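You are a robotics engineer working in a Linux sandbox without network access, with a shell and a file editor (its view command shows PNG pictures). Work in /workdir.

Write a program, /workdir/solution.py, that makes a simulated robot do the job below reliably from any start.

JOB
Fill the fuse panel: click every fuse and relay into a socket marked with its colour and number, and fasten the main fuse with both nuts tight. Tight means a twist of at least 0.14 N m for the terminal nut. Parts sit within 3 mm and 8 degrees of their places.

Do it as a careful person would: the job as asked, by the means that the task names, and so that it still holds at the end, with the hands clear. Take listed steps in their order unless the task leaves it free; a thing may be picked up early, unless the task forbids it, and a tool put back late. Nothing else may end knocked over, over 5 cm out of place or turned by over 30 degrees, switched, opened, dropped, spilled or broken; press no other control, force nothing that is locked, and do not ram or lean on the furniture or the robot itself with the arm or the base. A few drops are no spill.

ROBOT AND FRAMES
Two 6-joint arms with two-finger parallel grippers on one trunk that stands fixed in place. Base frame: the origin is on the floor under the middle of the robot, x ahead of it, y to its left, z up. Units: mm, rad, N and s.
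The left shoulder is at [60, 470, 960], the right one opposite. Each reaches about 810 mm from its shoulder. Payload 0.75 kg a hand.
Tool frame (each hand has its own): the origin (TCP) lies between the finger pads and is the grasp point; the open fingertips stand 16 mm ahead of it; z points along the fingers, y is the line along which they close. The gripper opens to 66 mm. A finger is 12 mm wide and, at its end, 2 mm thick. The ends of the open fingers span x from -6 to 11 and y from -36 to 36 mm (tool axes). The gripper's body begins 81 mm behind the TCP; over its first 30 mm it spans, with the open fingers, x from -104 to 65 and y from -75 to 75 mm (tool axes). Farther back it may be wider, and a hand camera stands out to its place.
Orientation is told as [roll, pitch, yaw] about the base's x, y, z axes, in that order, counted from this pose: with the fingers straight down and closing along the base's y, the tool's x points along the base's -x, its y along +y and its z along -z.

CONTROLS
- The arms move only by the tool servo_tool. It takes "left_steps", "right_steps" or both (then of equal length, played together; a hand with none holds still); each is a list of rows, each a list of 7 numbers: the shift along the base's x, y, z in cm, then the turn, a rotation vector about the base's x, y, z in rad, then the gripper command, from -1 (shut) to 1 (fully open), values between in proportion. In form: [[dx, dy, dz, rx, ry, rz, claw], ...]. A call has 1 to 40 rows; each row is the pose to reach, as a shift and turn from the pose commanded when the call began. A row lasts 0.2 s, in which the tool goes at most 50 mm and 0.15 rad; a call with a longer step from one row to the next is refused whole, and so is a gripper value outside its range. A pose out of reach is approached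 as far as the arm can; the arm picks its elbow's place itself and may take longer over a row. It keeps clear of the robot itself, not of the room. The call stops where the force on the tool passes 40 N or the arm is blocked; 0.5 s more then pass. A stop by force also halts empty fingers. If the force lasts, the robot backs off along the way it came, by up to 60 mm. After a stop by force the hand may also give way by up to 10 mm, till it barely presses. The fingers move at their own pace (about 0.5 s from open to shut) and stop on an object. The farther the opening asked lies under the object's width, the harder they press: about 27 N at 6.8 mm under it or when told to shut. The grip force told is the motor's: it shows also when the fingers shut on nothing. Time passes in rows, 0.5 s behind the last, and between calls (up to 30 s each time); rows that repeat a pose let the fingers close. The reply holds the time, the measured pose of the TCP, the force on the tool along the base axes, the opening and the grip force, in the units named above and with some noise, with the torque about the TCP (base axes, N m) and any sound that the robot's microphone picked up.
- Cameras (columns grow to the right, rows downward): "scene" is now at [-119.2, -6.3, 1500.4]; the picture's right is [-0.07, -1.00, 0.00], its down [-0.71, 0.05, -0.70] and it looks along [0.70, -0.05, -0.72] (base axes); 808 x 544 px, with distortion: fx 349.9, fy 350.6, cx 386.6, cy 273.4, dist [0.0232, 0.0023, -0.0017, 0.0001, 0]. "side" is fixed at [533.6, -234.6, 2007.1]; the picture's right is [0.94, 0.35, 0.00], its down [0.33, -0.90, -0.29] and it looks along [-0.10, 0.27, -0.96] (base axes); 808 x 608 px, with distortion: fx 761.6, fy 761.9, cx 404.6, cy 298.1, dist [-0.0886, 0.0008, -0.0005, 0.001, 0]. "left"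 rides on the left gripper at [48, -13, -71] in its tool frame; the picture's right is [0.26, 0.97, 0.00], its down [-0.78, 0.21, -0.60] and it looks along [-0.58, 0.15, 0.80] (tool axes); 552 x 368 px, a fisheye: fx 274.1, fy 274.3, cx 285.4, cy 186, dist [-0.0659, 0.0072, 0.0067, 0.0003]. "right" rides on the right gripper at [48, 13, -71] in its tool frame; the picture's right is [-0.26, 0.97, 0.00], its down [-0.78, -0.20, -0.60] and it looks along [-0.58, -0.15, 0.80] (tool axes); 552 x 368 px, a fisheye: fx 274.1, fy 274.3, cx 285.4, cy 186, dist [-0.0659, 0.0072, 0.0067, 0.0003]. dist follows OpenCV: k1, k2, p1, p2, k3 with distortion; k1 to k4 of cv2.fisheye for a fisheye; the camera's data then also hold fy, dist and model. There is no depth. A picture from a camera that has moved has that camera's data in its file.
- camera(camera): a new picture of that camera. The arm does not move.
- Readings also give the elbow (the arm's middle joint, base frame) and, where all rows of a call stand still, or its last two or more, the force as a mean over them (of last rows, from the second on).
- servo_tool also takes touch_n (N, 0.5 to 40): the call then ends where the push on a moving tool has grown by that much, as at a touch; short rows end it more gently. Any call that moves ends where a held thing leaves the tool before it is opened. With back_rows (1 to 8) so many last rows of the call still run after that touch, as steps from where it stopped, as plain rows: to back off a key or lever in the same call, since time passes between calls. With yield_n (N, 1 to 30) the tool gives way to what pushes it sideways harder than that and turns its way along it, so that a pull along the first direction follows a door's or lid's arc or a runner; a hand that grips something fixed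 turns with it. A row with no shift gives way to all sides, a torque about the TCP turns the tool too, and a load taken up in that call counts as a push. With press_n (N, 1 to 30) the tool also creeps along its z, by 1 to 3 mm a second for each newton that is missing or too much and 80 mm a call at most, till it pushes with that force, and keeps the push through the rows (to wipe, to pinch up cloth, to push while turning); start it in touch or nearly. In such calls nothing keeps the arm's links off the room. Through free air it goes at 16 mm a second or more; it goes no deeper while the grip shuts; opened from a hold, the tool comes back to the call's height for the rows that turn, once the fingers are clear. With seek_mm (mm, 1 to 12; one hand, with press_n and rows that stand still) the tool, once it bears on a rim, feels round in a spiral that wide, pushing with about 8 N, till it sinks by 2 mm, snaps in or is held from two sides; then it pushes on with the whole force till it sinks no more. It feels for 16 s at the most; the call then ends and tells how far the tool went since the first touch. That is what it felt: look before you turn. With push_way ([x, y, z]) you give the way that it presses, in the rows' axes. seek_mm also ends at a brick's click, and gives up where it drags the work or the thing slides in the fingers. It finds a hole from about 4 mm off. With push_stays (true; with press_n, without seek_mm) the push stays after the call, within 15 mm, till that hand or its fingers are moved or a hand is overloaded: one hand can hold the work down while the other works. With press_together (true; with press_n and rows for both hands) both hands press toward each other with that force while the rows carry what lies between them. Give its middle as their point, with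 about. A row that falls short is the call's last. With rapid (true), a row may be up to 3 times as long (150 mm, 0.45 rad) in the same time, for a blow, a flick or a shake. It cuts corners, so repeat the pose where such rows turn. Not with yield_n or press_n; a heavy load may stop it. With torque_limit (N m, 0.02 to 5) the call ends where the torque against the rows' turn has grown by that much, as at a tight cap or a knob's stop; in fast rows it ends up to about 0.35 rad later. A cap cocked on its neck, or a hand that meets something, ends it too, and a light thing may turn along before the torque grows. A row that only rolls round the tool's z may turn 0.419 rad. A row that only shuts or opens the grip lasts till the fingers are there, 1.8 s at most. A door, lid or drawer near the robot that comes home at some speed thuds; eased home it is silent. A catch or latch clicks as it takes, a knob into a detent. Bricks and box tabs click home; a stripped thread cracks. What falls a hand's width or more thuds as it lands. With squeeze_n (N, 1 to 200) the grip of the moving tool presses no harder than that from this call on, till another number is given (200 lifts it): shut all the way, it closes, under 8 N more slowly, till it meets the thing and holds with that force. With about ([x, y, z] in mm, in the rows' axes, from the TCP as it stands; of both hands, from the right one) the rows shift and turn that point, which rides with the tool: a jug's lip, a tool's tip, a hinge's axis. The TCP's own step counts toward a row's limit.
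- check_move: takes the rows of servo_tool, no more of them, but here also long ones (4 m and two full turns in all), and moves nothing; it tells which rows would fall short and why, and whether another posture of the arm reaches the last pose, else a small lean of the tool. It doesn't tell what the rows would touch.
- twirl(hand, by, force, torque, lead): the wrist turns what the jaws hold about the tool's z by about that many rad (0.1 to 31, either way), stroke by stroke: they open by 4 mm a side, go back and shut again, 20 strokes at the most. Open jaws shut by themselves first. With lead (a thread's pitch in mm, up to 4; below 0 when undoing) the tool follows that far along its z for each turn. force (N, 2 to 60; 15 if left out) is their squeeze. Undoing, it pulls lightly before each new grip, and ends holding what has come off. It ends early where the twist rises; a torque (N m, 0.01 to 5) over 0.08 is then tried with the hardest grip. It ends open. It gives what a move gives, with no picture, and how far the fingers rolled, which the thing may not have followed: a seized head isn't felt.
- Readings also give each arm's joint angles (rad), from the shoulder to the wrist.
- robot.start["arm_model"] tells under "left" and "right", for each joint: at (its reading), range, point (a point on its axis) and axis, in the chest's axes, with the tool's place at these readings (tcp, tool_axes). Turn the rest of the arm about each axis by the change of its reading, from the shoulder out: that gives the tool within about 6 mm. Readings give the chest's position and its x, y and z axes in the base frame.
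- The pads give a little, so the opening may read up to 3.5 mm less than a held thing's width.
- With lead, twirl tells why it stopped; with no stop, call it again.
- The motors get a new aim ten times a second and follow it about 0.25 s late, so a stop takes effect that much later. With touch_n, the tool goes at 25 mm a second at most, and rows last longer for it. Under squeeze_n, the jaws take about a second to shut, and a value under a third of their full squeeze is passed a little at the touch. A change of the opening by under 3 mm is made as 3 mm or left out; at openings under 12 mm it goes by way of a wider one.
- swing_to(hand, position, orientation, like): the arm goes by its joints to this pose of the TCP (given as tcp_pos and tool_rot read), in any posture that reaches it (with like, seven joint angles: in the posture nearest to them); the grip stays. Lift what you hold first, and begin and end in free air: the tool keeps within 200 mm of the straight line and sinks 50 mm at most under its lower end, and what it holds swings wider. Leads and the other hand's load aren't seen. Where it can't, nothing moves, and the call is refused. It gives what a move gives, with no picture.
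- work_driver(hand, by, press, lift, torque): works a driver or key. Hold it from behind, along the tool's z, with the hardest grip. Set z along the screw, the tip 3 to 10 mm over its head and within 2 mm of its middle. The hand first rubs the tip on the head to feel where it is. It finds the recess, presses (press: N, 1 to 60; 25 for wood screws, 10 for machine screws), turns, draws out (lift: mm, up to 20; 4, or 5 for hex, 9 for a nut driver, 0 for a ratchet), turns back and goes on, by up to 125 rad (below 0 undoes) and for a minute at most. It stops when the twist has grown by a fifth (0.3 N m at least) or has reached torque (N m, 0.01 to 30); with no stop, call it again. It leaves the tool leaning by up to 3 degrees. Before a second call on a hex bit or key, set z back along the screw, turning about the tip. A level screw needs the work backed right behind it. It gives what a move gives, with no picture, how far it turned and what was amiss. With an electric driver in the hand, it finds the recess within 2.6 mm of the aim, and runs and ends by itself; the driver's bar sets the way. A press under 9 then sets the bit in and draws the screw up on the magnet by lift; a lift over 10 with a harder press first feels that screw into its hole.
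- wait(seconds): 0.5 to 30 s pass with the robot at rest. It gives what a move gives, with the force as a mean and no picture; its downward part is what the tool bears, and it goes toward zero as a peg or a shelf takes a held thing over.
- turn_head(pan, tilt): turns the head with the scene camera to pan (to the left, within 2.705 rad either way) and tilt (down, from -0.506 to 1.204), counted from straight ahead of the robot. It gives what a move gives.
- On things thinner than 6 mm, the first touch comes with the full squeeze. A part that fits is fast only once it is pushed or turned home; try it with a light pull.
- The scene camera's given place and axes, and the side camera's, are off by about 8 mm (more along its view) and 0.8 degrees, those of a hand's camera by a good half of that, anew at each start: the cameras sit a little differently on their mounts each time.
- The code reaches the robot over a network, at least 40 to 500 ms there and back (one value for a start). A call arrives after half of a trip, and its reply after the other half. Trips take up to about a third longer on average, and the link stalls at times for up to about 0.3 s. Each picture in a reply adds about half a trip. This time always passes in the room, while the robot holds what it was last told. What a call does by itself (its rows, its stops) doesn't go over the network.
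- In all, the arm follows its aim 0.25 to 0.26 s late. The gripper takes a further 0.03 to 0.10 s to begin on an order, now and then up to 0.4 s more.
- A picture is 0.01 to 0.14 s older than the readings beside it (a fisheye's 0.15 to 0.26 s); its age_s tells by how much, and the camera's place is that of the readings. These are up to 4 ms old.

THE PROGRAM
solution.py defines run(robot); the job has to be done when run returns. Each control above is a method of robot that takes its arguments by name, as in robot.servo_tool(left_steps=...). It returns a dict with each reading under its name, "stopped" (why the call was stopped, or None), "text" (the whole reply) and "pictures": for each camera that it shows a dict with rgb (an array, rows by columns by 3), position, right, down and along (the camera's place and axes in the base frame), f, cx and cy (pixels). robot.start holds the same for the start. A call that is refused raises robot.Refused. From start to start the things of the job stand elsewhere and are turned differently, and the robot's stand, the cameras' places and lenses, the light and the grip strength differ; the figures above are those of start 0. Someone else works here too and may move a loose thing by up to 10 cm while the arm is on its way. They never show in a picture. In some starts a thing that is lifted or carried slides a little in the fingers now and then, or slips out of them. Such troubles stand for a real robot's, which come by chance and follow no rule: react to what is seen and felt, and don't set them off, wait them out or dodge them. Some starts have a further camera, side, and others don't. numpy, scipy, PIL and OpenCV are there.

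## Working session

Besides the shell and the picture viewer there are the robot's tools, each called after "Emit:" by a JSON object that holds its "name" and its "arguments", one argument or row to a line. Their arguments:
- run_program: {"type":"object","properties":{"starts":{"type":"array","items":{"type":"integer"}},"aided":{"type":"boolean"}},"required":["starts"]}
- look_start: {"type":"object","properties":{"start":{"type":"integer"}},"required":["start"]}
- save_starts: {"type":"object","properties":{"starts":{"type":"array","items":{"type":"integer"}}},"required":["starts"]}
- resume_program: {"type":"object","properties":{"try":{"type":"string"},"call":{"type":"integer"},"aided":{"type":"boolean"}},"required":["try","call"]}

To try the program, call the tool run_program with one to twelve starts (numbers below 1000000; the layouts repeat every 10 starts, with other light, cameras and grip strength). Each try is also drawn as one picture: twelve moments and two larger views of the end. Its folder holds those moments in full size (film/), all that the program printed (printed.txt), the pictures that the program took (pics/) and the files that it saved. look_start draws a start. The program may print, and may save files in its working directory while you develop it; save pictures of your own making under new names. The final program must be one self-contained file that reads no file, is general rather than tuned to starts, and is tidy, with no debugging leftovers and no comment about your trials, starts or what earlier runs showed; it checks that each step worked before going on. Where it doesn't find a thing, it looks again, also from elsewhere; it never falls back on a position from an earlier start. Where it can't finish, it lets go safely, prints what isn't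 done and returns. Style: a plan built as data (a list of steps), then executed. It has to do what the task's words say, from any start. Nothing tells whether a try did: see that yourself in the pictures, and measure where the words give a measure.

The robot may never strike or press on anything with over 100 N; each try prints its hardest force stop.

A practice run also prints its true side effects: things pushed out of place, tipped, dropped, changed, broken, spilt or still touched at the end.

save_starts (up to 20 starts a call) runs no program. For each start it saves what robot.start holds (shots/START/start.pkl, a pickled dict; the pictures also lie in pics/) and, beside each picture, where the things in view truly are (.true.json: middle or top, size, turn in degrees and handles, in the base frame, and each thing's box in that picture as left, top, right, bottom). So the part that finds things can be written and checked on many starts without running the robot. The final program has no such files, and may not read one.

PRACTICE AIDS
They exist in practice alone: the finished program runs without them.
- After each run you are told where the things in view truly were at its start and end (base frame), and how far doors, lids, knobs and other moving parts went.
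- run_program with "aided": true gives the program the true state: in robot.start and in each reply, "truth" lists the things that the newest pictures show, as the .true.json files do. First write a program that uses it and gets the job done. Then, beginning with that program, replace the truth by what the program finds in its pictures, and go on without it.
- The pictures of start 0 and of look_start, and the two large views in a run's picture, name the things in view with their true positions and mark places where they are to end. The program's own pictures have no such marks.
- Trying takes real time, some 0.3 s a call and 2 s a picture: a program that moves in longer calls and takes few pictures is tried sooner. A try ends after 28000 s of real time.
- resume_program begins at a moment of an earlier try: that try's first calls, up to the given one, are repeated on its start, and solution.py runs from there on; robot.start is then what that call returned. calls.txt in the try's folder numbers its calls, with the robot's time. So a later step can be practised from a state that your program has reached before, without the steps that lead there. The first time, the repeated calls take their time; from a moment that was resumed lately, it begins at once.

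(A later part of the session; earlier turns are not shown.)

```bash
cd /workdir && cat src/h_look.py src/i_move.py
```

```text
# ----------------------------------------------------------------------------------------------
# Finding and measuring things in the hand cameras' pictures.
# ----------------------------------------------------------------------------------------------

# Ranges of hue (degrees), saturation and brightness, with the panel's grey taken as neutral and of brightness 1.
ANY = (-999, 999)
COLOURS = {
    "red": ((-8, 14), (0.42, 9), (0.6, 99)), "orange": ((18, 38), (0.61, 9), (1.1, 99)),
    "yellow": ((46, 70), (0.47, 9), (1.0, 99)), "green": ((95, 165), (0.22, 9), (0.6, 99)),
    "blue": ((195, 240), (0.28, 9), (0.7, 99)), "pink": ((-60, -4), (0.15, 0.56), (0.9, 99)),
    "white": (ANY, (-1, 0.2), (1.7, 99)), "black": (ANY, (-1, 0.28), (-1, 1.25)),
    "brass": ((35, 48), (0.6, 9), (0.7, 99)), "copper": ((14, 27), (0.55, 9), (0.6, 2.4)),
    "metal": (ANY, (-1, 0.27), (0.7, 99)), "ink": (ANY, (-1, 0.35), (-1, 99)),
}
BLEACHED = {"orange": ((18, 44), (0.46, 9), (1.7, 99)), "yellow": ((47, 75), (0.22, 9), (1.7, 99)),
            "pink": ((-60, 2), (0.06, 0.56), (1.7, 99)), "green": ((85, 165), (0.14, 9), (1.5, 99))}
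LABEL_HUES = {"red": 3, "orange": 29, "yellow": 52, "green": 130, "blue": 212, "pink": 325}
LEVEL_DOUBT, LEANING_DOUBT = (2.5, 2.5, 0.8, 0.005, 0.005, 0.07), (2.5, 2.5, 3.0, 0.12, 0.12, 0.08)
HELD_DOUBT, NUT_DOUBT = (0.7, 0.3, 0.7, 0.01, 0.03, 0.018), (0.7, 0.7, 1.2, 0.02, 0.02, 0.001)
TRIM = {"blade": "metal", "relay": "metal", "main": "copper"}


def seen_values(views, images, P, solids=()):
    """For each picture, the values of an image made from it at these points; NaN where a point does not show."""
    values = np.array([sample(image, view.pixels(P)) for view, image in zip(views, images)])
    values[~np.array([shows(view, P, solids) for view in views])] = np.nan
    return values


def panel_grey(views):
    values = seen_values(views, [view.rgb for view in views], ground((-28, 22, 78), range(-20, 111, 10), 0).reshape(-1, 3))
    return np.nanmedian(values.reshape(-1, 3), 0).astype(np.float32)


def likeness(view, colour):
    """How well each pixel has this colour, from 0 to 1. A bright patch that stands out may be bleached by glare."""
    if colour not in view.likeness:
        rgb = cv2.GaussianBlur(view.rgb, (0, 0), 0.7) / view.neutral
        hsv = cv2.cvtColor(rgb, cv2.COLOR_RGB2HSV)
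        hsv[..., 0] = (hsv[..., 0] + 70) % 360 - 70
        hsv[..., 1] *= np.minimum(hsv[..., 2] / 0.75, 1)

        def within(ranges):
            low, high = np.array(ranges, np.float32).T
            return np.clip(0.5 + (np.minimum(hsv - low, high - hsv) / np.float32([4, 0.06, 0.3])).min(2), 0, 1)
        match = within(COLOURS[colour])
        if colour in BLEACHED:
            tint = 255 * rgb / (rgb.sum(2, keepdims=True) + 0.01)
            around = cv2.resize(cv2.medianBlur(np.uint8(tint[::3, ::3]), 41), tint.shape[1::-1])
            match = np.maximum(match, np.minimum(within(BLEACHED[colour]), norm(tint - around, axis=2) / 8 - 1))
        view.likeness[colour] = match
    return view.likeness[colour]


def read_labels(views):
    """The colour of each socket's label. Labels outshine the rest, so only pixels that are not clipped tell the hue."""
    patch = ground(np.linspace(-5.5, 5.5, 16), np.linspace(-9.5, 9.5, 26), 0)
    colours = []
    for _, _, label in SOCKETS:
        raw = seen_values(views, [view.rgb for view in views], patch + (*label, 0))
        rgb = raw / np.array([view.neutral for view in views])[:, None, None]
        mean = rgb[raw.max(-1) < 240].mean(0)
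        hue, saturation, _ = cv2.cvtColor(mean[None, None], cv2.COLOR_RGB2HSV)[0, 0]
        if saturation < 0.1:
            colours.append("white" if np.nanmedian(rgb[:, :, [0, 1, -2, -1]]) > 1.55 else "black")
        else:
            colours.append(min(LABEL_HUES, key=lambda colour: abs(wrap(hue - LABEL_HUES[colour], 360))))
    return colours


def find_holder(views, sign, others):
    """The wooden holder on one side of the panel: a rectangle with clear edges that is redder than the bench."""
    xs, ys = np.arange(-170, 230, 2.0), np.arange(-200, 200, 2.0) + 270 * sign
    P = ground(xs, ys, HOLDER_TOP)
    values = seen_values(views, [np.log(cv2.GaussianBlur(view.rgb + 5, (0, 0), 1) / view.neutral) for view in views], P, others)
    top = np.take_along_axis(np.sort(values, 0), np.isfinite(values).sum(0)[None] // 2, 0)[0]
    redness = top[..., 0] - top[..., 1]
    bench, wood = np.nanpercentile(redness, (40, 90))
    red = np.nan_to_num(np.clip(4 * (redness - bench) / (wood - bench) - 2, -1, 1), nan=-0.5).astype(np.float32)
    slopes = np.nan_to_num(np.stack(np.gradient(top, axis=(0, 1)), -1))
    groove = np.clip(ndimage.black_tophat(np.nan_to_num(top[..., 0]), 4) / 0.35, 0, 1)
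    mean = lambda image, kernel: blurred(image, kernel / kernel.sum())
    best = (0.0, None, None)
    for size, slots, yaw in [(*holder, yaw) for holder in HOLDERS for yaw in np.radians(range(0, 360 if holder[1] else 180, 2))]:
        Q = (ground(*[np.arange(-62, 63) * 2.0] * 2, 0) @ rz(yaw))[..., :2]
        depth = np.divide(size, 2) - np.abs(Q)
        scores = mean(red, depth.min(2) > 0)
        scores += mean(groove, np.any([(np.abs(Q - slot) < (12, 1.3)).all(2) for slot in slots], 0)) if slots else 0.4
        if scores.max() + 1.5 > best[0]:
            for k in (0, 1):
                side = np.clip(1 - np.abs(depth[..., k]) / 2.5, 0, 1) * (depth[..., 1 - k] > 0)
                scores += mean(np.minimum(norm(slopes @ rz(yaw)[:2, k], axis=2) / 0.15, 1), side)
        i, j = np.unravel_index(scores.argmax(), scores.shape)
        if scores[i, j] > best[0]:
            best = (scores[i, j], size, pose(rz(yaw), P[i, j]))
    score, size, T = best
    if score < 1.6:
        return None
    return fit_holder(Solid((-size[0] / 2, -size[1] / 2, BENCH - HOLDER_TOP), (size[0] / 2, size[1] / 2, 0), T=T), views, others)


holder_log = []
def fit_holder(holder, views, others):
    """The holder with the outline of its top laid on the pictures; None if they show that it is not there."""
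    T, edges, sights = holder.T @ shift(0, 0, holder.half[2]), rectangle(0, 0, *2 * holder.half[:2]), []
    for view in views:
        visible = shows(view, apply(T, edges[:, 0]), others)
        if visible.sum() > 8:
            sights.append((view, view.colour(0.8), view.T @ T, edges[visible]))
    if not sights:
        return holder
    fit = align(sights, (1.5, 1.5, 0.01, 1e-4, 1e-4, 0.015), floor=0.2)
    holder_log.append((fit.good, fit.seen))
    return holder.at(T @ fit.X @ inv(T)) if fit.support > 0.3 else None


def part_sights(kind, T, views, solids):
    sights = []
    for view in views:
        edges = part_edges(kind, apply(inv(T), view.eye))
        edges = edges[in_sight(view.eye, apply(T, edges[:, 0]), solids)]
        if len(edges):
            sights.append((view, view.colour(), view.T @ T, edges))
    return sights


def fit_part(kind, T, views, solids, frame, sigma, wide=True):
    """Fits a part's pose to pictures; `sigma` bounds the correction along and about the axes of `frame`."""
    F = inv(T) @ frame
    sights = [(view, image, S @ F, moved(inv(F), edges)) for view, image, S, edges in part_sights(kind, T, views, solids)]
    if not sights:
        return T, Fit(np.eye(4), np.zeros((6, 6)), 0, 0)
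    starts = [None] + ([search(sights, sigma, first=1200)] if wide else [])
    fit = max((align(sights, sigma, X, reaches=(3, 2, 1.5, 1.5), floor=0.2) for X in starts), key=lambda fit: fit.good)
    return frame @ fit.X @ inv(frame) @ T, fit


def blobs(views, room, colour, masks, most=14):
    """Places on the bench where this colour shows, the likeliest first."""
    found = []
    for view, known in zip(views, masks):
        patch = ((likeness(view, colour) > 0.5) & known).astype(np.uint8)
        depth = cv2.distanceTransform(cv2.morphologyEx(patch, cv2.MORPH_CLOSE, np.ones((5, 5), np.uint8)), cv2.DIST_L2, 3)
        depth = cv2.GaussianBlur(depth, (0, 0), 1.5)
        for row, column in np.argwhere((depth > 2.2) & (depth == ndimage.maximum_filter(depth, 17))):
            ray = view.ray(column, row)
            P = view.eye + ray * ((np.arange(36, BENCH, -2.0) - view.eye[2]) / min(ray[2], -0.01))[:, None]
            p = P[np.argmax(P[:, 2] < room.height(P) + 10)]
            radius = depth[row, column] * norm(p - view.eye) / view.f[0]
            if ray[2] < -0.45 and radius < 24 and -175 < p[0] < 230:
                found.append((*p, min(radius, 6) / max(norm(p - view.eye), 150)))
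    found, places = np.array(found).reshape(-1, 4), []
    while len(found) and len(places) < most:
        near = norm(found[:, None, :2] - found[:, :2], axis=2) < 14
        group = near[(near @ found[:, 3]).argmax()]
        places.append(np.average(found[group, :3], 0, found[group, 3]))
        found = found[~group]
    return places


def unexplained(view, room, colour, but=None):
    """Mask of the pixels that neither the fingers, a known part nor a label of this colour account for."""
    solids = room.solids(but)[len(room.supports()) + 1:]
    solids += [Solid((x - a / 2, y - b / 2, 0), (x + a / 2, y + b / 2, 0.1))
               for (x, y, a, b), label in zip(LABELS, room.labels + ["white"]) if colour in (label, "white")]
    if colour == "black":
        solids += [room.panel, room.skirt]
    known = ~view.hidden
    for solid in solids:
        corners = apply(view.T, solid.points(40))
        if (corners[:, 2] > 10).sum() > 3:
            known &= ~view.cover(corners[corners[:, 2] > 10], 1)
    return known


def disc(radius):
    return (np.hypot(*np.indices([2 * radius + 1] * 2) - radius) <= radius).astype(np.uint8)


def blurred(image, kernel):
    return cv2.filter2D(np.float32(image), -1, kernel, borderType=cv2.BORDER_CONSTANT)


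class Outline:
    """Judges poses of a part near a place by how its silhouette covers the pixels that have its colours."""

    def __init__(self, kind, colour, place, views, masks, room):
        self.kind, self.place, self.floor, self.windows = kind, place, float(room.height(place)), []
        around = place + ground(*[np.linspace(-16, 16, 5)] * 2, 3)
        merits = [shows(view, around, room.supports()[1:], 400).mean() * -unit(place - view.eye)[2] / norm(place - view.eye)
                  for view in views]
        self.views = [views[k] for k in np.argsort(merits)[::-1][:4] if merits[k] > 0.25 * max(merits)]
        for view in self.views:
            zoom = norm(place - view.eye) / view.f[0]
            warp = np.c_[np.eye(2) * zoom, 60 - zoom * view.pixels(place)]
            known, body, ink, trim = (cv2.warpAffine(np.float32(image), warp, (120, 120)) for image in (
                masks[views.index(view)], likeness(view, colour), likeness(view, "ink"),
                likeness(view, TRIM.get(kind, colour))))
            rays = view.ray(*((np.indices((120, 120))[::-1].T - warp[:, 2]) / zoom).T)
            for solid in room.supports()[1:]:
                top = solid.T[2, 3] + solid.half[2]
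                if top > self.floor + 1:
                    known *= solid.distance(view.eye + rays * (top - view.eye[2]) / np.minimum(rays[..., 2:], -0.01)) > 0.5
            printed = np.minimum(cv2.morphologyEx(body, cv2.MORPH_CLOSE, disc(9)), 1 if kind == "main" else ink)
            body = cv2.morphologyEx(np.maximum(body, printed), cv2.MORPH_CLOSE, disc(2))
            self.windows.append((view, warp, (2 * body - 1) * known, (2 * trim - 1) * known, known))

    def best(self, R, sunk=0.0):
        """The best score and pose with these axes, for a part that stands so deep in its support."""
        T = shift(0, 0, -sunk) @ resting(self.kind, R, *self.place[:2], self.floor)
        middle = (T @ SOLIDS[self.kind][0].T)[:3, 3]
        middles = self.place * (1, 1, 0) + np.array([ground(*[np.arange(-21, 22, 1.5)] * 2, middle[2] + rise)
                                                     for rise in ((0,) if sunk else (0, -12, -6, 5, 10))])
        total = np.zeros(middles.shape[:-1] + (2,))
        for view, warp, body, trim, known in self.windows:
            masks = np.zeros((3, 85, 85), np.uint8)
            for mask, solid in zip(masks, SOLIDS[self.kind]):
                P = np.maximum(apply(T, solid.points(99)), (-np.inf, -np.inf, self.floor))
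                corners = (view.pixels(P) - view.pixels(middle)) * warp[0, 0] + 42
                cv2.fillConvexPoly(mask, cv2.convexHull((8 * corners).astype(np.int32)), 1, shift=3)
            inner = masks[0] if self.kind in TRIM else masks.max(0)
            ring, rest = cv2.dilate(inner, disc(4)) > inner, masks.max(0) > inner
            kernel = 0.5 * inner / max(inner.sum(), 1) - 0.5 * ring / max(ring.sum(), 1)
            scores = blurred(body, kernel)
            if not sunk and rest.any():
                scores += blurred(trim, 0.2 * rest / max(rest.sum(), 150))
            both = np.dstack([scores, blurred(known, np.abs(kernel))])
            total += np.nan_to_num(sample(both, view.pixels(middles) @ warp[:, :2].T + warp[:, 2]))
        scores = total[..., 0] / (total[..., 1] + 0.3) - 0.03 * (middles[..., 2] != middle[2]) - (middles[..., 2] < BENCH + 3)
        index = np.unravel_index(scores.argmax(), scores.shape)
        return scores[index], shift(middles[index] - middle) @ T, sunk

    def level(self, faces):
        """The best level pose for each way to rest, best first."""
        ways = [(face, period, 0) for face, period in FACES[self.kind][:faces]]
        if self.kind in SUNK and abs(self.floor - HOLDER_TOP) < 1:
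            ways.append((*FACES[self.kind][0], SUNK[self.kind]))
        found = []
        for face, period, sunk in ways:
            best = max((self.best(rz(yaw) @ face, sunk) for yaw in np.radians(range(0, period, 20))), key=first)
            found.append(self.climb(best, [0.12 * EZ, 0.05 * EZ]) if best[0] > 0.3 and period > 1 else best)
        return sorted(found, key=first, reverse=True)

    def climb(self, best, turns):
        for turn in turns:
            best = max([best] + [self.best(rot(s * turn) @ best[1][:3, :3], best[2]) for s in (-1, 1)], key=first)
        return best


def measure(part, outline, room, ways):
    """Merit, pose and levelness that the edges bear out best: one of these level poses, or else one that leans."""
    solids, fits, body = room.solids(part), [], SOLIDS[part.kind][0].T
    for score, T, sunk in ways:
        if score > ways[0][0] - 0.12:
            T = shift(0, 0, room.height((T @ body)[:3, 3]) - sunk - apply(T, part.points(99))[:, 2].min()) @ T
            T, fit = fit_part(part.kind, T, outline.views, solids, shift((T @ body)[:3, 3]), LEVEL_DOUBT)
            fits.append((fit.support + 0.5 * score, T, True))
    if not ways[0][2]:
        level = [axis for axis in ways[0][1][:3, :3].T if abs(axis[2]) < 0.5]
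        score, T, _ = outline.climb(ways[0], [size * axis for size in (0.3, 0.15) for axis in level + [0.5 * EZ]])
        T, fit = fit_part(part.kind, T, outline.views, solids, shift((T @ body)[:3, 3]), LEANING_DOUBT)
        fits.append((fit.support + 0.5 * score - 0.12, T, False))
    return max(fits, key=first)


def detect(part, views, room, faces=None, near=None):
    """Looks for a part of this kind and colour where no other known part is; gives it its pose if it shows."""
    masks = [unexplained(view, room, part.colour, part) for view in views]
    found = []
    for place in blobs(views, room, "green" if part.kind == "main" else part.colour, masks) if near is None else [near]:
        outline = Outline(part.kind, part.colour, place, views, masks, room)
        ways = outline.level(faces) if outline.views else [(0.0,)]
        if ways[0][0] > 0.35:
            found.append(measure(part, outline, room, ways))
            if found[-1][0] > 1.05:
                break
    merit, T, level = max(found, key=first, default=(0, None, True))
    part.scores = sorted((round(f[0], 2) for f in found), reverse=True)
    if merit > 0.72:
        part.T, part.level = T, level
    return merit > 0.72
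# ----------------------------------------------------------------------------------------------
# Getting about over the bench, and places to look from.
# ----------------------------------------------------------------------------------------------

def raised(arm, T, points, floor):
    """The pose lifted till these points of the hand are above `floor`, and drawn in as far as the reach demands."""
    lifted = shift(0, 0, max(0.0, floor - apply(T, points)[:, 2].min())) @ T
    inward = unit((arm.shoulder - T[:3, 3]) * (1, 1, 0))
    tries = np.array([shift(inward * d) @ lifted for d in range(0, 80, 2)])
    return tries[np.argmax(np.minimum(arm.slack(tries), min(0.0, arm.slack(T))))]


def travel(arm, room, T, opening=None):
    """Goes up, across by the joints and down to a pose, no higher than the things on the way demand."""
    arm.local, load = np.eye(4), arm.load
    points = np.concatenate([hand_points(arm, width) for width in (arm.opening, opening or arm.opening)])
    if load:
        points = np.r_[points, apply(load.H, load.points(6))]
    for floor in (room.unseen + 14, 28, 40, 55, 80, 120):
        A, B = (raised(arm, end, points, max(floor, room.unseen + 14)) for end in (arm.tool, T))
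        across = arm.arc(arm.joints_for(A), arm.joints_for(B))
        P = apply_each(np.array([arm.tool_at(q) for q in across]), points)
        if room.gaps(P, load).min() > 12 and P[..., 2].min() > room.unseen + 6:
            break
    arm.learn(arm.follow(arm.line(arm.tool, A) + across + arm.line(B, T), 28 if load else 38, opening))


def vantages(arm, room, target, distance):
    """Tool poses that put the target in the clear half of the hand camera's picture, and what each costs."""
    toward, ray = heading(arm.shoulder - target), unit(arm.mount[:3, 2] + (0.25, 0, 0.1))
    R = np.array([leaning(toward + swing, lean, low) for swing in np.arange(-1.2, 1.3, 0.3)
                  for lean in np.arange(0.05, 1.2, 0.15) for low in (True, False)])
    scales = np.array([1.0, 1.2, 1.5, 1.9])
    T = np.concatenate([poses(R, target - R @ (arm.mount[:3, 3] + distance * scale * ray)) for scale in scales])
    cost = np.repeat(2 * np.log(scales), len(R)) + 4 * (1 + (T[:, :3, :3] @ ray)[:, 2])
    P = apply_each(T, hand_points(arm, FULL_OPENING))
    free = (P[..., 2].min(1) > room.unseen + 15) & (room.gaps(P, most=21).min(1) > 20)
    ok = free & (arm.slack(T) > 8) & (np.abs(arm.joints_for(T)[:, 3]) < 2)
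    return T[ok], cost[ok]


def vantage(arm, room, target, distance, unlike=()):
    """A handy pose to look at the target from, its camera away from the given places if that can be."""
    T, cost = vantages(arm, room, np.asarray(target, float), distance)
    if not len(T):
        return None, np.inf
    cost = cost + 0.12 * np.abs(arm.joints_for(T) - arm.q).max(1)
    for eye in unlike:
        cost = cost + 2 * np.exp(-norm((T @ arm.mount)[:, :3, 3] - eye, axis=1) / 50)
    return T[cost.argmin()], cost.min()
```

```bash
cd /workdir && cat src/k_job.py src/l_hands.py
```

```text
# ----------------------------------------------------------------------------------------------
# The job: looking.
# ----------------------------------------------------------------------------------------------

class Eyes:
    """Keeps the picture of the bench up to date."""

    def __init__(self, robot):
        self.robot = robot
        self.arms = [Arm(robot, "left"), Arm(robot, "right")]
        self.room = Room()
        self.panel_guess = None             # the panel's pose as the scene camera has it
        self.busy = None                    # the arm that is over the bench
        self.views = []                     # the pictures of the latest search

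    def withdraw(self, arm):
        travel(arm, self.room, inv(arm.base) @ arm.rest, None if arm.load else FULL_OPENING)

    def use(self, arm):
        """Sends the other arm back to its resting place."""
        if self.busy not in (None, arm):
            self.withdraw(self.busy)
        self.busy = arm

    def spot_panel(self):
        for pan, tilt in ((None, None), (0.15, 0.85), (-0.3, 0.85), (0.5, 0.85)):
            if pan is not None:
                self.robot.turn_head(pan=pan, tilt=tilt)
            score, T = find_panel(View(self.robot.camera(camera="scene")["pictures"]["scene"]))
            if score > 0.45:
                return T
        raise Trouble("the panel is not to be seen")

    def find_panel(self):
        for arm in self.arms:
            arm.anchor()
            arm.learn(arm.follow(arm.arc(arm.q, arm.joints_for(arm.rest)), 38, FULL_OPENING))
        self.panel_guess = self.spot_panel()
        for arm in self.arms:
            arm.base = self.panel_guess

    def follow_panel(self, M):
        """Moves the world with the panel, whose pose has become M; what stands beside the panel stays behind."""
        B = pose(rz(heading(M[:3, 0])), M[:3, 3] * (1, 1, 0))
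        self.panel_guess = self.panel_guess @ B
        for arm in self.arms:
            arm.base = arm.base @ B
        for view in self.views:
            view.T = view.T @ B
        self.room.holders = [holder.at(inv(B)) for holder in self.room.holders]
        for part in self.room.parts:
            if part.T is not None and self.room.height(part.middle) < -1:
                part.T = inv(B) @ part.T

    def recheck_panel(self, arm):
        """Looks at the panel from above; if it is not where it was, finds it again from afar."""
        for afar in (False, True):
            if afar:
                self.withdraw(arm)
                self.follow_panel(inv(self.panel_guess) @ self.spot_panel())
            travel(arm, self.room, vantage(arm, self.room, (0, 0, 0), 170)[0])
            if self.look(arm).placed:
                return
        raise Trouble("the panel is not to be made out")

    def calibrate(self, side):
        """Looks at the panel in postures as unlike each other as can be, till the arm knows where its hand is."""
        arm = self.arms[side == "right"]
        self.use(arm)
        views = []
        while len(arm.sightings) < 9 and len(views) < 16:
            count = len(arm.sightings)
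            target = np.array([25 * np.cos(2.4 * len(views)), 20 * arm.sign + 45 * np.sin(2.4 * len(views)), 0])
            T, cost = vantages(arm, self.room, target, 160 if count < 4 else 135)
            q = arm.joints_for(T) * (6, 4, 3, 1.5, 1.5, 0.5)
            if views:
                known = np.array([view.q for view in views]) * (6, 4, 3, 1.5, 1.5, 0.5)
                cost = 0.35 * cost - norm(q[:, None] - known, axis=2).min(1)
            travel(arm, self.room, T[cost.argmin()], (FULL_OPENING, 16.0)[len(views) % 2])
            views.append(arm.look())
            near, turn = (14, 0.04) if count == 0 else (5, 0.025) if count < 4 else (2, 0.01)
            fit = fit_panel(arm, views[-1], [near] * 3 + [turn] * 3, wide=True)
            if fit.support > 0.5 and fit.good > 80:
                record_sighting(arm, views[-1], fit)
                arm.calibrate(self.panel_guess)
        if len(arm.sightings) < 6:
            raise Trouble(f"the {side} camera does not make out the panel")
        fit_fingers(arm, views)
        arm.calibrate(self.panel_guess)
        for view in views:
            arm.locate(view)
        arm.neutral = panel_grey(views)
        for view in views:
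            view.neutral = arm.neutral
        self.views += views

    def read_labels(self):
        """Reads what belongs in each socket; that is also the list of the parts to look for."""
        self.room.labels, self.views = read_labels(self.views), []
        self.room.parts = [Part(kind, colour) for (kind, _, _), colour in zip(SOCKETS, self.room.labels)]
        self.room.parts += [Part("main", "black"), Part("nut", "brass"), Part("nut", "brass")]

    def look(self, arm):
        """Takes a picture and sets it, and the hand's pose, right by the panel if that shows."""
        view = arm.look()
        if arm.load:
            arm.load.T = view.tool @ arm.load.H
        solids = self.room.solids()[2:]
        fit = fit_panel(arm, view, [1.5] * 3 + [0.006] * 3, solids)
        if fit.seen > 100 and fit.support < 0.5:
            wide = fit_panel(arm, view, [6] * 3 + [0.03] * 3, solids, wide=True)
            fit = wide if wide.good > 1.3 * fit.good else fit
        view.placed = fit.good > 60 and fit.support > 0.55
        view.pf = (fit.good, fit.seen, untwist(fit.X))
        if view.placed:
            tool, M = view.tool @ inv(fit.X), view.tool @ fit.X @ inv(view.tool)
            if self.room.unseen and len(arm.sightings) < 30:
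                record_sighting(arm, view, fit)
                arm.calibrate(self.panel_guess)
            elif fit.good > 150 and norm(fit.X[:3, 3]) > 2.5:
                self.follow_panel(M)
            arm.local = arm.local @ inv(arm.tool_at(view.q)) @ tool
            arm.locate(view)
        return view

    def scan(self, arm, P, times=2, distance=190.0):
        """Takes pictures till each of these points of the bench has shown in `times` of them, or cannot."""
        eyes, counts = [], np.zeros(len(P))
        while (counts < times).any():
            wanting = P[counts < times]
            nearest = wanting[np.argmin(arm.sign * wanting[:, 1] + 0.3 * np.abs(wanting[:, 0]))]
            T, _ = vantage(arm, self.room, wanting[norm(wanting - nearest, axis=1) < 130].mean(0), distance, eyes)
            gained = np.zeros(len(P), bool)
            if T is not None:
                self.use(arm)
                travel(arm, self.room, T, FULL_OPENING)
                self.views.append(self.look(arm))
                eyes.append(self.views[-1].eye)
                gained = shows(self.views[-1], P, self.room.supports()[1:])
            counts += gained
            counts[~gained & (norm(P - nearest, axis=1) < 45)] += 1

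    def survey(self, middle=(0, 0), radius=np.inf, distance=190.0):
        """Looks over the bench round a place, each arm on its side, and takes stock of what lies there."""
        P = ground(np.arange(-135, 190, 20), np.arange(-450, 451, 20), 0).reshape(-1, 3)
        P[:, 2] = self.room.height(P) + 9
        P = P[norm(P[:, :2] - middle[:2], axis=1) < radius]
        self.views, split = [], 0 if radius > 200 else -1000 * np.sign(middle[1] + 40)
        for arm in sorted(self.arms, key=lambda arm: arm is not self.busy):
            self.scan(arm, P[arm.sign * (P[:, 1] - split) > 0], 2, distance)
        self.take_stock(self.views)

    def take_stock(self, views):
        room = self.room
        room.holders = [holder for holder in (fit_holder(old, views, [room.panel]) for old in room.holders) if holder]
        for sign in (1, -1):
            if not any(holder.T[1, 3] * sign > 0 for holder in room.holders):
                room.holders += filter(None, [find_holder(views, sign, [room.panel])])
        loose = [part for part in room.parts if part.home is None and part.H is None]
        for part in loose:
            clear = [] if part.T is None else self.views_of(part, views)
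            if clear and not self.track(part, clear):
                part.T = None
        for faces in (1, None):
            for part in sorted(loose, key=lambda part: list(SOLIDS).index(part.kind)):
                if part.T is None:
                    detect(part, views, room, faces)
        if len(room.holders) == 2:
            room.unseen = 0.0

    def views_of(self, part, views):
        """The three nearest pictures in which most of the part shows."""
        P, solids = apply(part.T, part.points(6)), self.room.solids(part)
        clear = [view for view in views if shows(view, P[P[:, 2] > part.middle[2]], solids).mean() > 0.7]
        return sorted(clear, key=lambda view: norm(view.eye - part.middle))[:3]

    def track(self, part, views, scale=1.0):
        """Refines the pose of a part that rests; False if the pictures do not bear it out."""
        doubt = np.multiply(LEVEL_DOUBT if part.level else LEANING_DOUBT, (scale, scale, 1.3, 1, 1, scale))
        T, fit = fit_part(part.kind, part.T, views, self.room.solids(part), shift(part.middle), doubt)
        if fit.support > 0.5 and fit.good > 25:
            part.T = T
        return part.T is T

    def find(self, part, near):
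        """Looks for a part that is not where it was thought to be, farther and farther round that place."""
        part.T = None
        for radius, distance in ((45, 130), (130, 170), (np.inf, 190), (np.inf, 150)):
            self.survey(near, radius, distance)
            if part.T is not None:
                return
        raise Trouble(f"the {part.name} is not to be found")


# ----------------------------------------------------------------------------------------------
# The job: handling.
# ----------------------------------------------------------------------------------------------

def above(T, height):
    return shift(0, 0, height) @ T


def miss(arm, T):
    """Where the fingertips are, counted from where they are in the pose T."""
    return apply(arm.tool, FINGERTIP) - apply(T, FINGERTIP)


def apart(part, A, B):
    """The farthest that a corner of the part is moved from one pose to the other."""
    return norm(apply(A, part.points(99)) - apply(B, part.points(99)), axis=1).max()


class Hands(Eyes):
    """Picks parts up, puts them down and takes them to their places."""

    def roomy_opening(self, arm, T, part, width, least):
        """The widest handy opening for which the fingers have room round the part."""
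        for gap in (9, 7, 5):
            if np.isfinite(self.room.crowding(arm, T[None], width + 2 * gap + 4, part)[0]):
                return width + 2 * gap
        return width + 2 * least

    def sight(self, arm, part, scale):
        """Measures a resting part from where the hand is; False if it lies otherwise than was thought."""
        view, before = self.look(arm), part.T
        if self.track(part, [view], scale):
            return apart(part, before, part.T) < 5 * scale + 2
        if not detect(part, [view], self.room, near=part.middle):
            self.find(part, part.middle)
        return False

    def pick(self, part, leg):
        """Pinches the part and lifts it, unless a close look shows that the grasp has to be chosen anew."""
        arm, part.T = leg.arm, leg.source
        opening = self.roomy_opening(arm, part.T @ leg.G, part, leg.width, APPROACH_GAP)
        self.use(arm)
        travel(arm, self.room, above(part.T @ leg.G, 30), min(FULL_OPENING, opening + 12))
        if not self.sight(arm, part, 1.0):
            return
        arm.glide(above(part.T @ leg.G, 14), 10, opening)
        if not self.sight(arm, part, 0.4):
            return
        arm.glide(part.T @ leg.G, 5)
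        if miss(arm, part.T @ leg.G)[2] > 1.5:
            arm.glide(above(part.T @ leg.G, -1), 3)
        if norm(miss(arm, part.T @ leg.G)) > 4:
            raise Trouble(f"the fingers do not get down to the {part.name}")
        arm.grip(0)
        if abs(arm.opening + 1.2 - leg.width) > 3.5:
            felt = arm.opening
            arm.grip(opening)
            raise Trouble(f"the fingers closed to {felt:.0f} mm on the {part.name}")
        H = inv(arm.tool) @ part.T
        part.arm, part.width, arm.load = arm, leg.width, part
        part.H = shift(0, -apply(H @ leg.G, FINGERTIP)[1], 0) @ H
        arm.glide(above(arm.tool, 28), 6)
        self.gauge(part, 2.0)

    def gauge(self, part, scale):
        """Measures how a part sits in the hand; returns the picture."""
        arm = part.arm
        if arm.opening < part.width / 2:
            raise Trouble(f"the {part.name} has left the fingers")
        view = self.look(arm)
        frame, solids = view.tool @ shift(FINGERTIP), self.room.solids(part)
        T, fit = fit_part(part.kind, view.tool @ part.H, [view], solids, frame, scale * np.array(HELD_DOUBT))
        if fit.support < 0.55:
            turns = [a * EY for a in (0, -0.3, 0.3, -0.6, 0.6, -0.9, 0.9)] + [a * part.H[:3, 2] for a in (-0.8, 0.8)]
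            others = [fit_part(part.kind, frame @ pose(rot(turn)) @ shift(-FINGERTIP) @ part.H, [view], solids, frame,
                               (3, 0.6, 3, 0.04, 0.12, 0.05)) for turn in turns]
            other = max(others, key=lambda found: found[1].good)
            T, fit = other if other[1].good > 1.2 * fit.good else (T, fit)
        if fit.support > 0.4:
            part.T, part.H = T, inv(view.tool) @ T
        return view

    def hover(self, part, target, height):
        """Holds the part so high over a pose and measures it there; False if its grip no longer suits that pose."""
        arm = part.arm
        travel(arm, self.room, above(target @ inv(part.H), height + 12))
        arm.glide(above(target @ inv(part.H), height), 8)
        view = self.gauge(part, 1.0)
        if not view.placed and view.pf[1] > 150:
            self.recheck_panel(arm)
            return False
        tool = target @ inv(part.H)
        return arm.slack(tool) > -6 and np.isfinite(self.room.crowding(arm, tool[None], part.width + 6, part, 2.5)[0])

    def release(self, part):
        arm, part.T = part.arm, part.arm.tool @ part.H
        arm.load = part.arm = part.H = None
        arm.grip(self.roomy_opening(arm, arm.tool, part, part.width, RELEASE_GAP))
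        arm.glide(above(arm.tool, 28), 8)

    def put_down(self, part, target):
        arm = part.arm
        if self.hover(part, target, 10):
            arm.glide(above(target @ inv(part.H), -0.5), 4)
            if miss(arm, target @ inv(part.H))[2] > 1.5:
                arm.glide(above(target @ inv(part.H), -2), 3)
            if miss(arm, target @ inv(part.H))[2] > 4:
                raise Trouble(f"something is in the way under the {part.name}")
            self.release(part)
            part.T, part.level = shift((part.T - target)[:3, 3] * (1, 1, 0)) @ target, True

    def drag(self, part, desperate):
        """Slides a part that cannot be pinched where it lies, with one fingertip on its top."""
        arm = min(self.arms, key=lambda arm: norm(arm.shoulder - part.middle))
        cost, tool, way = plan_drag(self.room, arm, part)
        if cost > (1000 if desperate else HOPELESS):
            raise OutOfReach(f"the fingers cannot get at the {part.name}")
        G = inv(part.T) @ tool
        self.use(arm)
        travel(arm, self.room, above(tool, 20), FULL_OPENING)
        if self.sight(arm, part, 1.0):
            tool = above(part.T @ G, -3.5)
            arm.glide(tool, 4)
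            arm.follow(arm.line(tool, shift(way) @ tool), 6)
            part.T = shift(arm.tool[:3, 3] * (1, 1, 0) - tool[:3, 3] * (1, 1, 0)) @ part.T
            arm.glide(above(arm.tool, 22), 6)
            self.find(part, part.middle - way / 3)

    def back_off(self, part):
        """After a mishap: clears the hand, and looks for the part if it has been lost."""
        arm = self.busy
        arm.anchor()
        place = apply(arm.tool, FINGERTIP)
        lost = arm.load is not None and arm.opening < part.width / 2
        if lost:
            arm.load = part.arm = part.H = part.T = None
        arm.glide(raised(arm, above(arm.tool, 22), FINGERTIP[None], 15), 6)
        if lost:
            self.find(part, place)

    def bring(self, part, goals, finish, desperate):
        """Takes a part, leg by leg, till `finish` has left it in one of the goal poses."""
        reason, drags = f"no way was found for the {part.name}", 0
        for _ in range(24):
            if part.T is None:
                self.find(part, (0, 0))
            try:
                legs, _ = route(self.room, self.arms, part, goals)
                if legs is None and part.H is None and drags < 4:
                    drags += 1
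                    self.drag(part, desperate)
                elif legs is None:
                    break
                elif part.H is None:
                    self.pick(part, legs[0])
                elif not legs[0].last:
                    self.put_down(part, legs[0].target)
                elif finish(part, legs[0].target):
                    return
            except OutOfReach:
                raise
            except Trouble as trouble:
                reason = str(trouble)
                self.back_off(part)
        raise Trouble(reason)

    def empty_hands(self):
        """Puts whatever a hand holds down in a free place."""
        for arm in self.arms:
            for _ in range(3):
                part = arm.load
                if part:
                    stops = stops_for(self.room, part, [face for face, _ in FACES[part.kind]])
                    legs, _ = cheapest(self.room, part, [part.hold], stops, 0, len(stops), 1)
                    try:
                        if legs:
                            self.put_down(part, legs[0].target)
                    except Trouble:
                        self.back_off(part)
            if arm.load:
                part, T = arm.load, arm.tool @ arm.load.H
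                T = resting(part.kind, T[:3, :3], -109, np.clip(T[1, 3], -200, 200), BENCH + 1)
                travel(arm, self.room, raised(arm, T @ inv(part.H), hand_points(arm, part.width), 0))
                self.release(part)
                part.T = None
```

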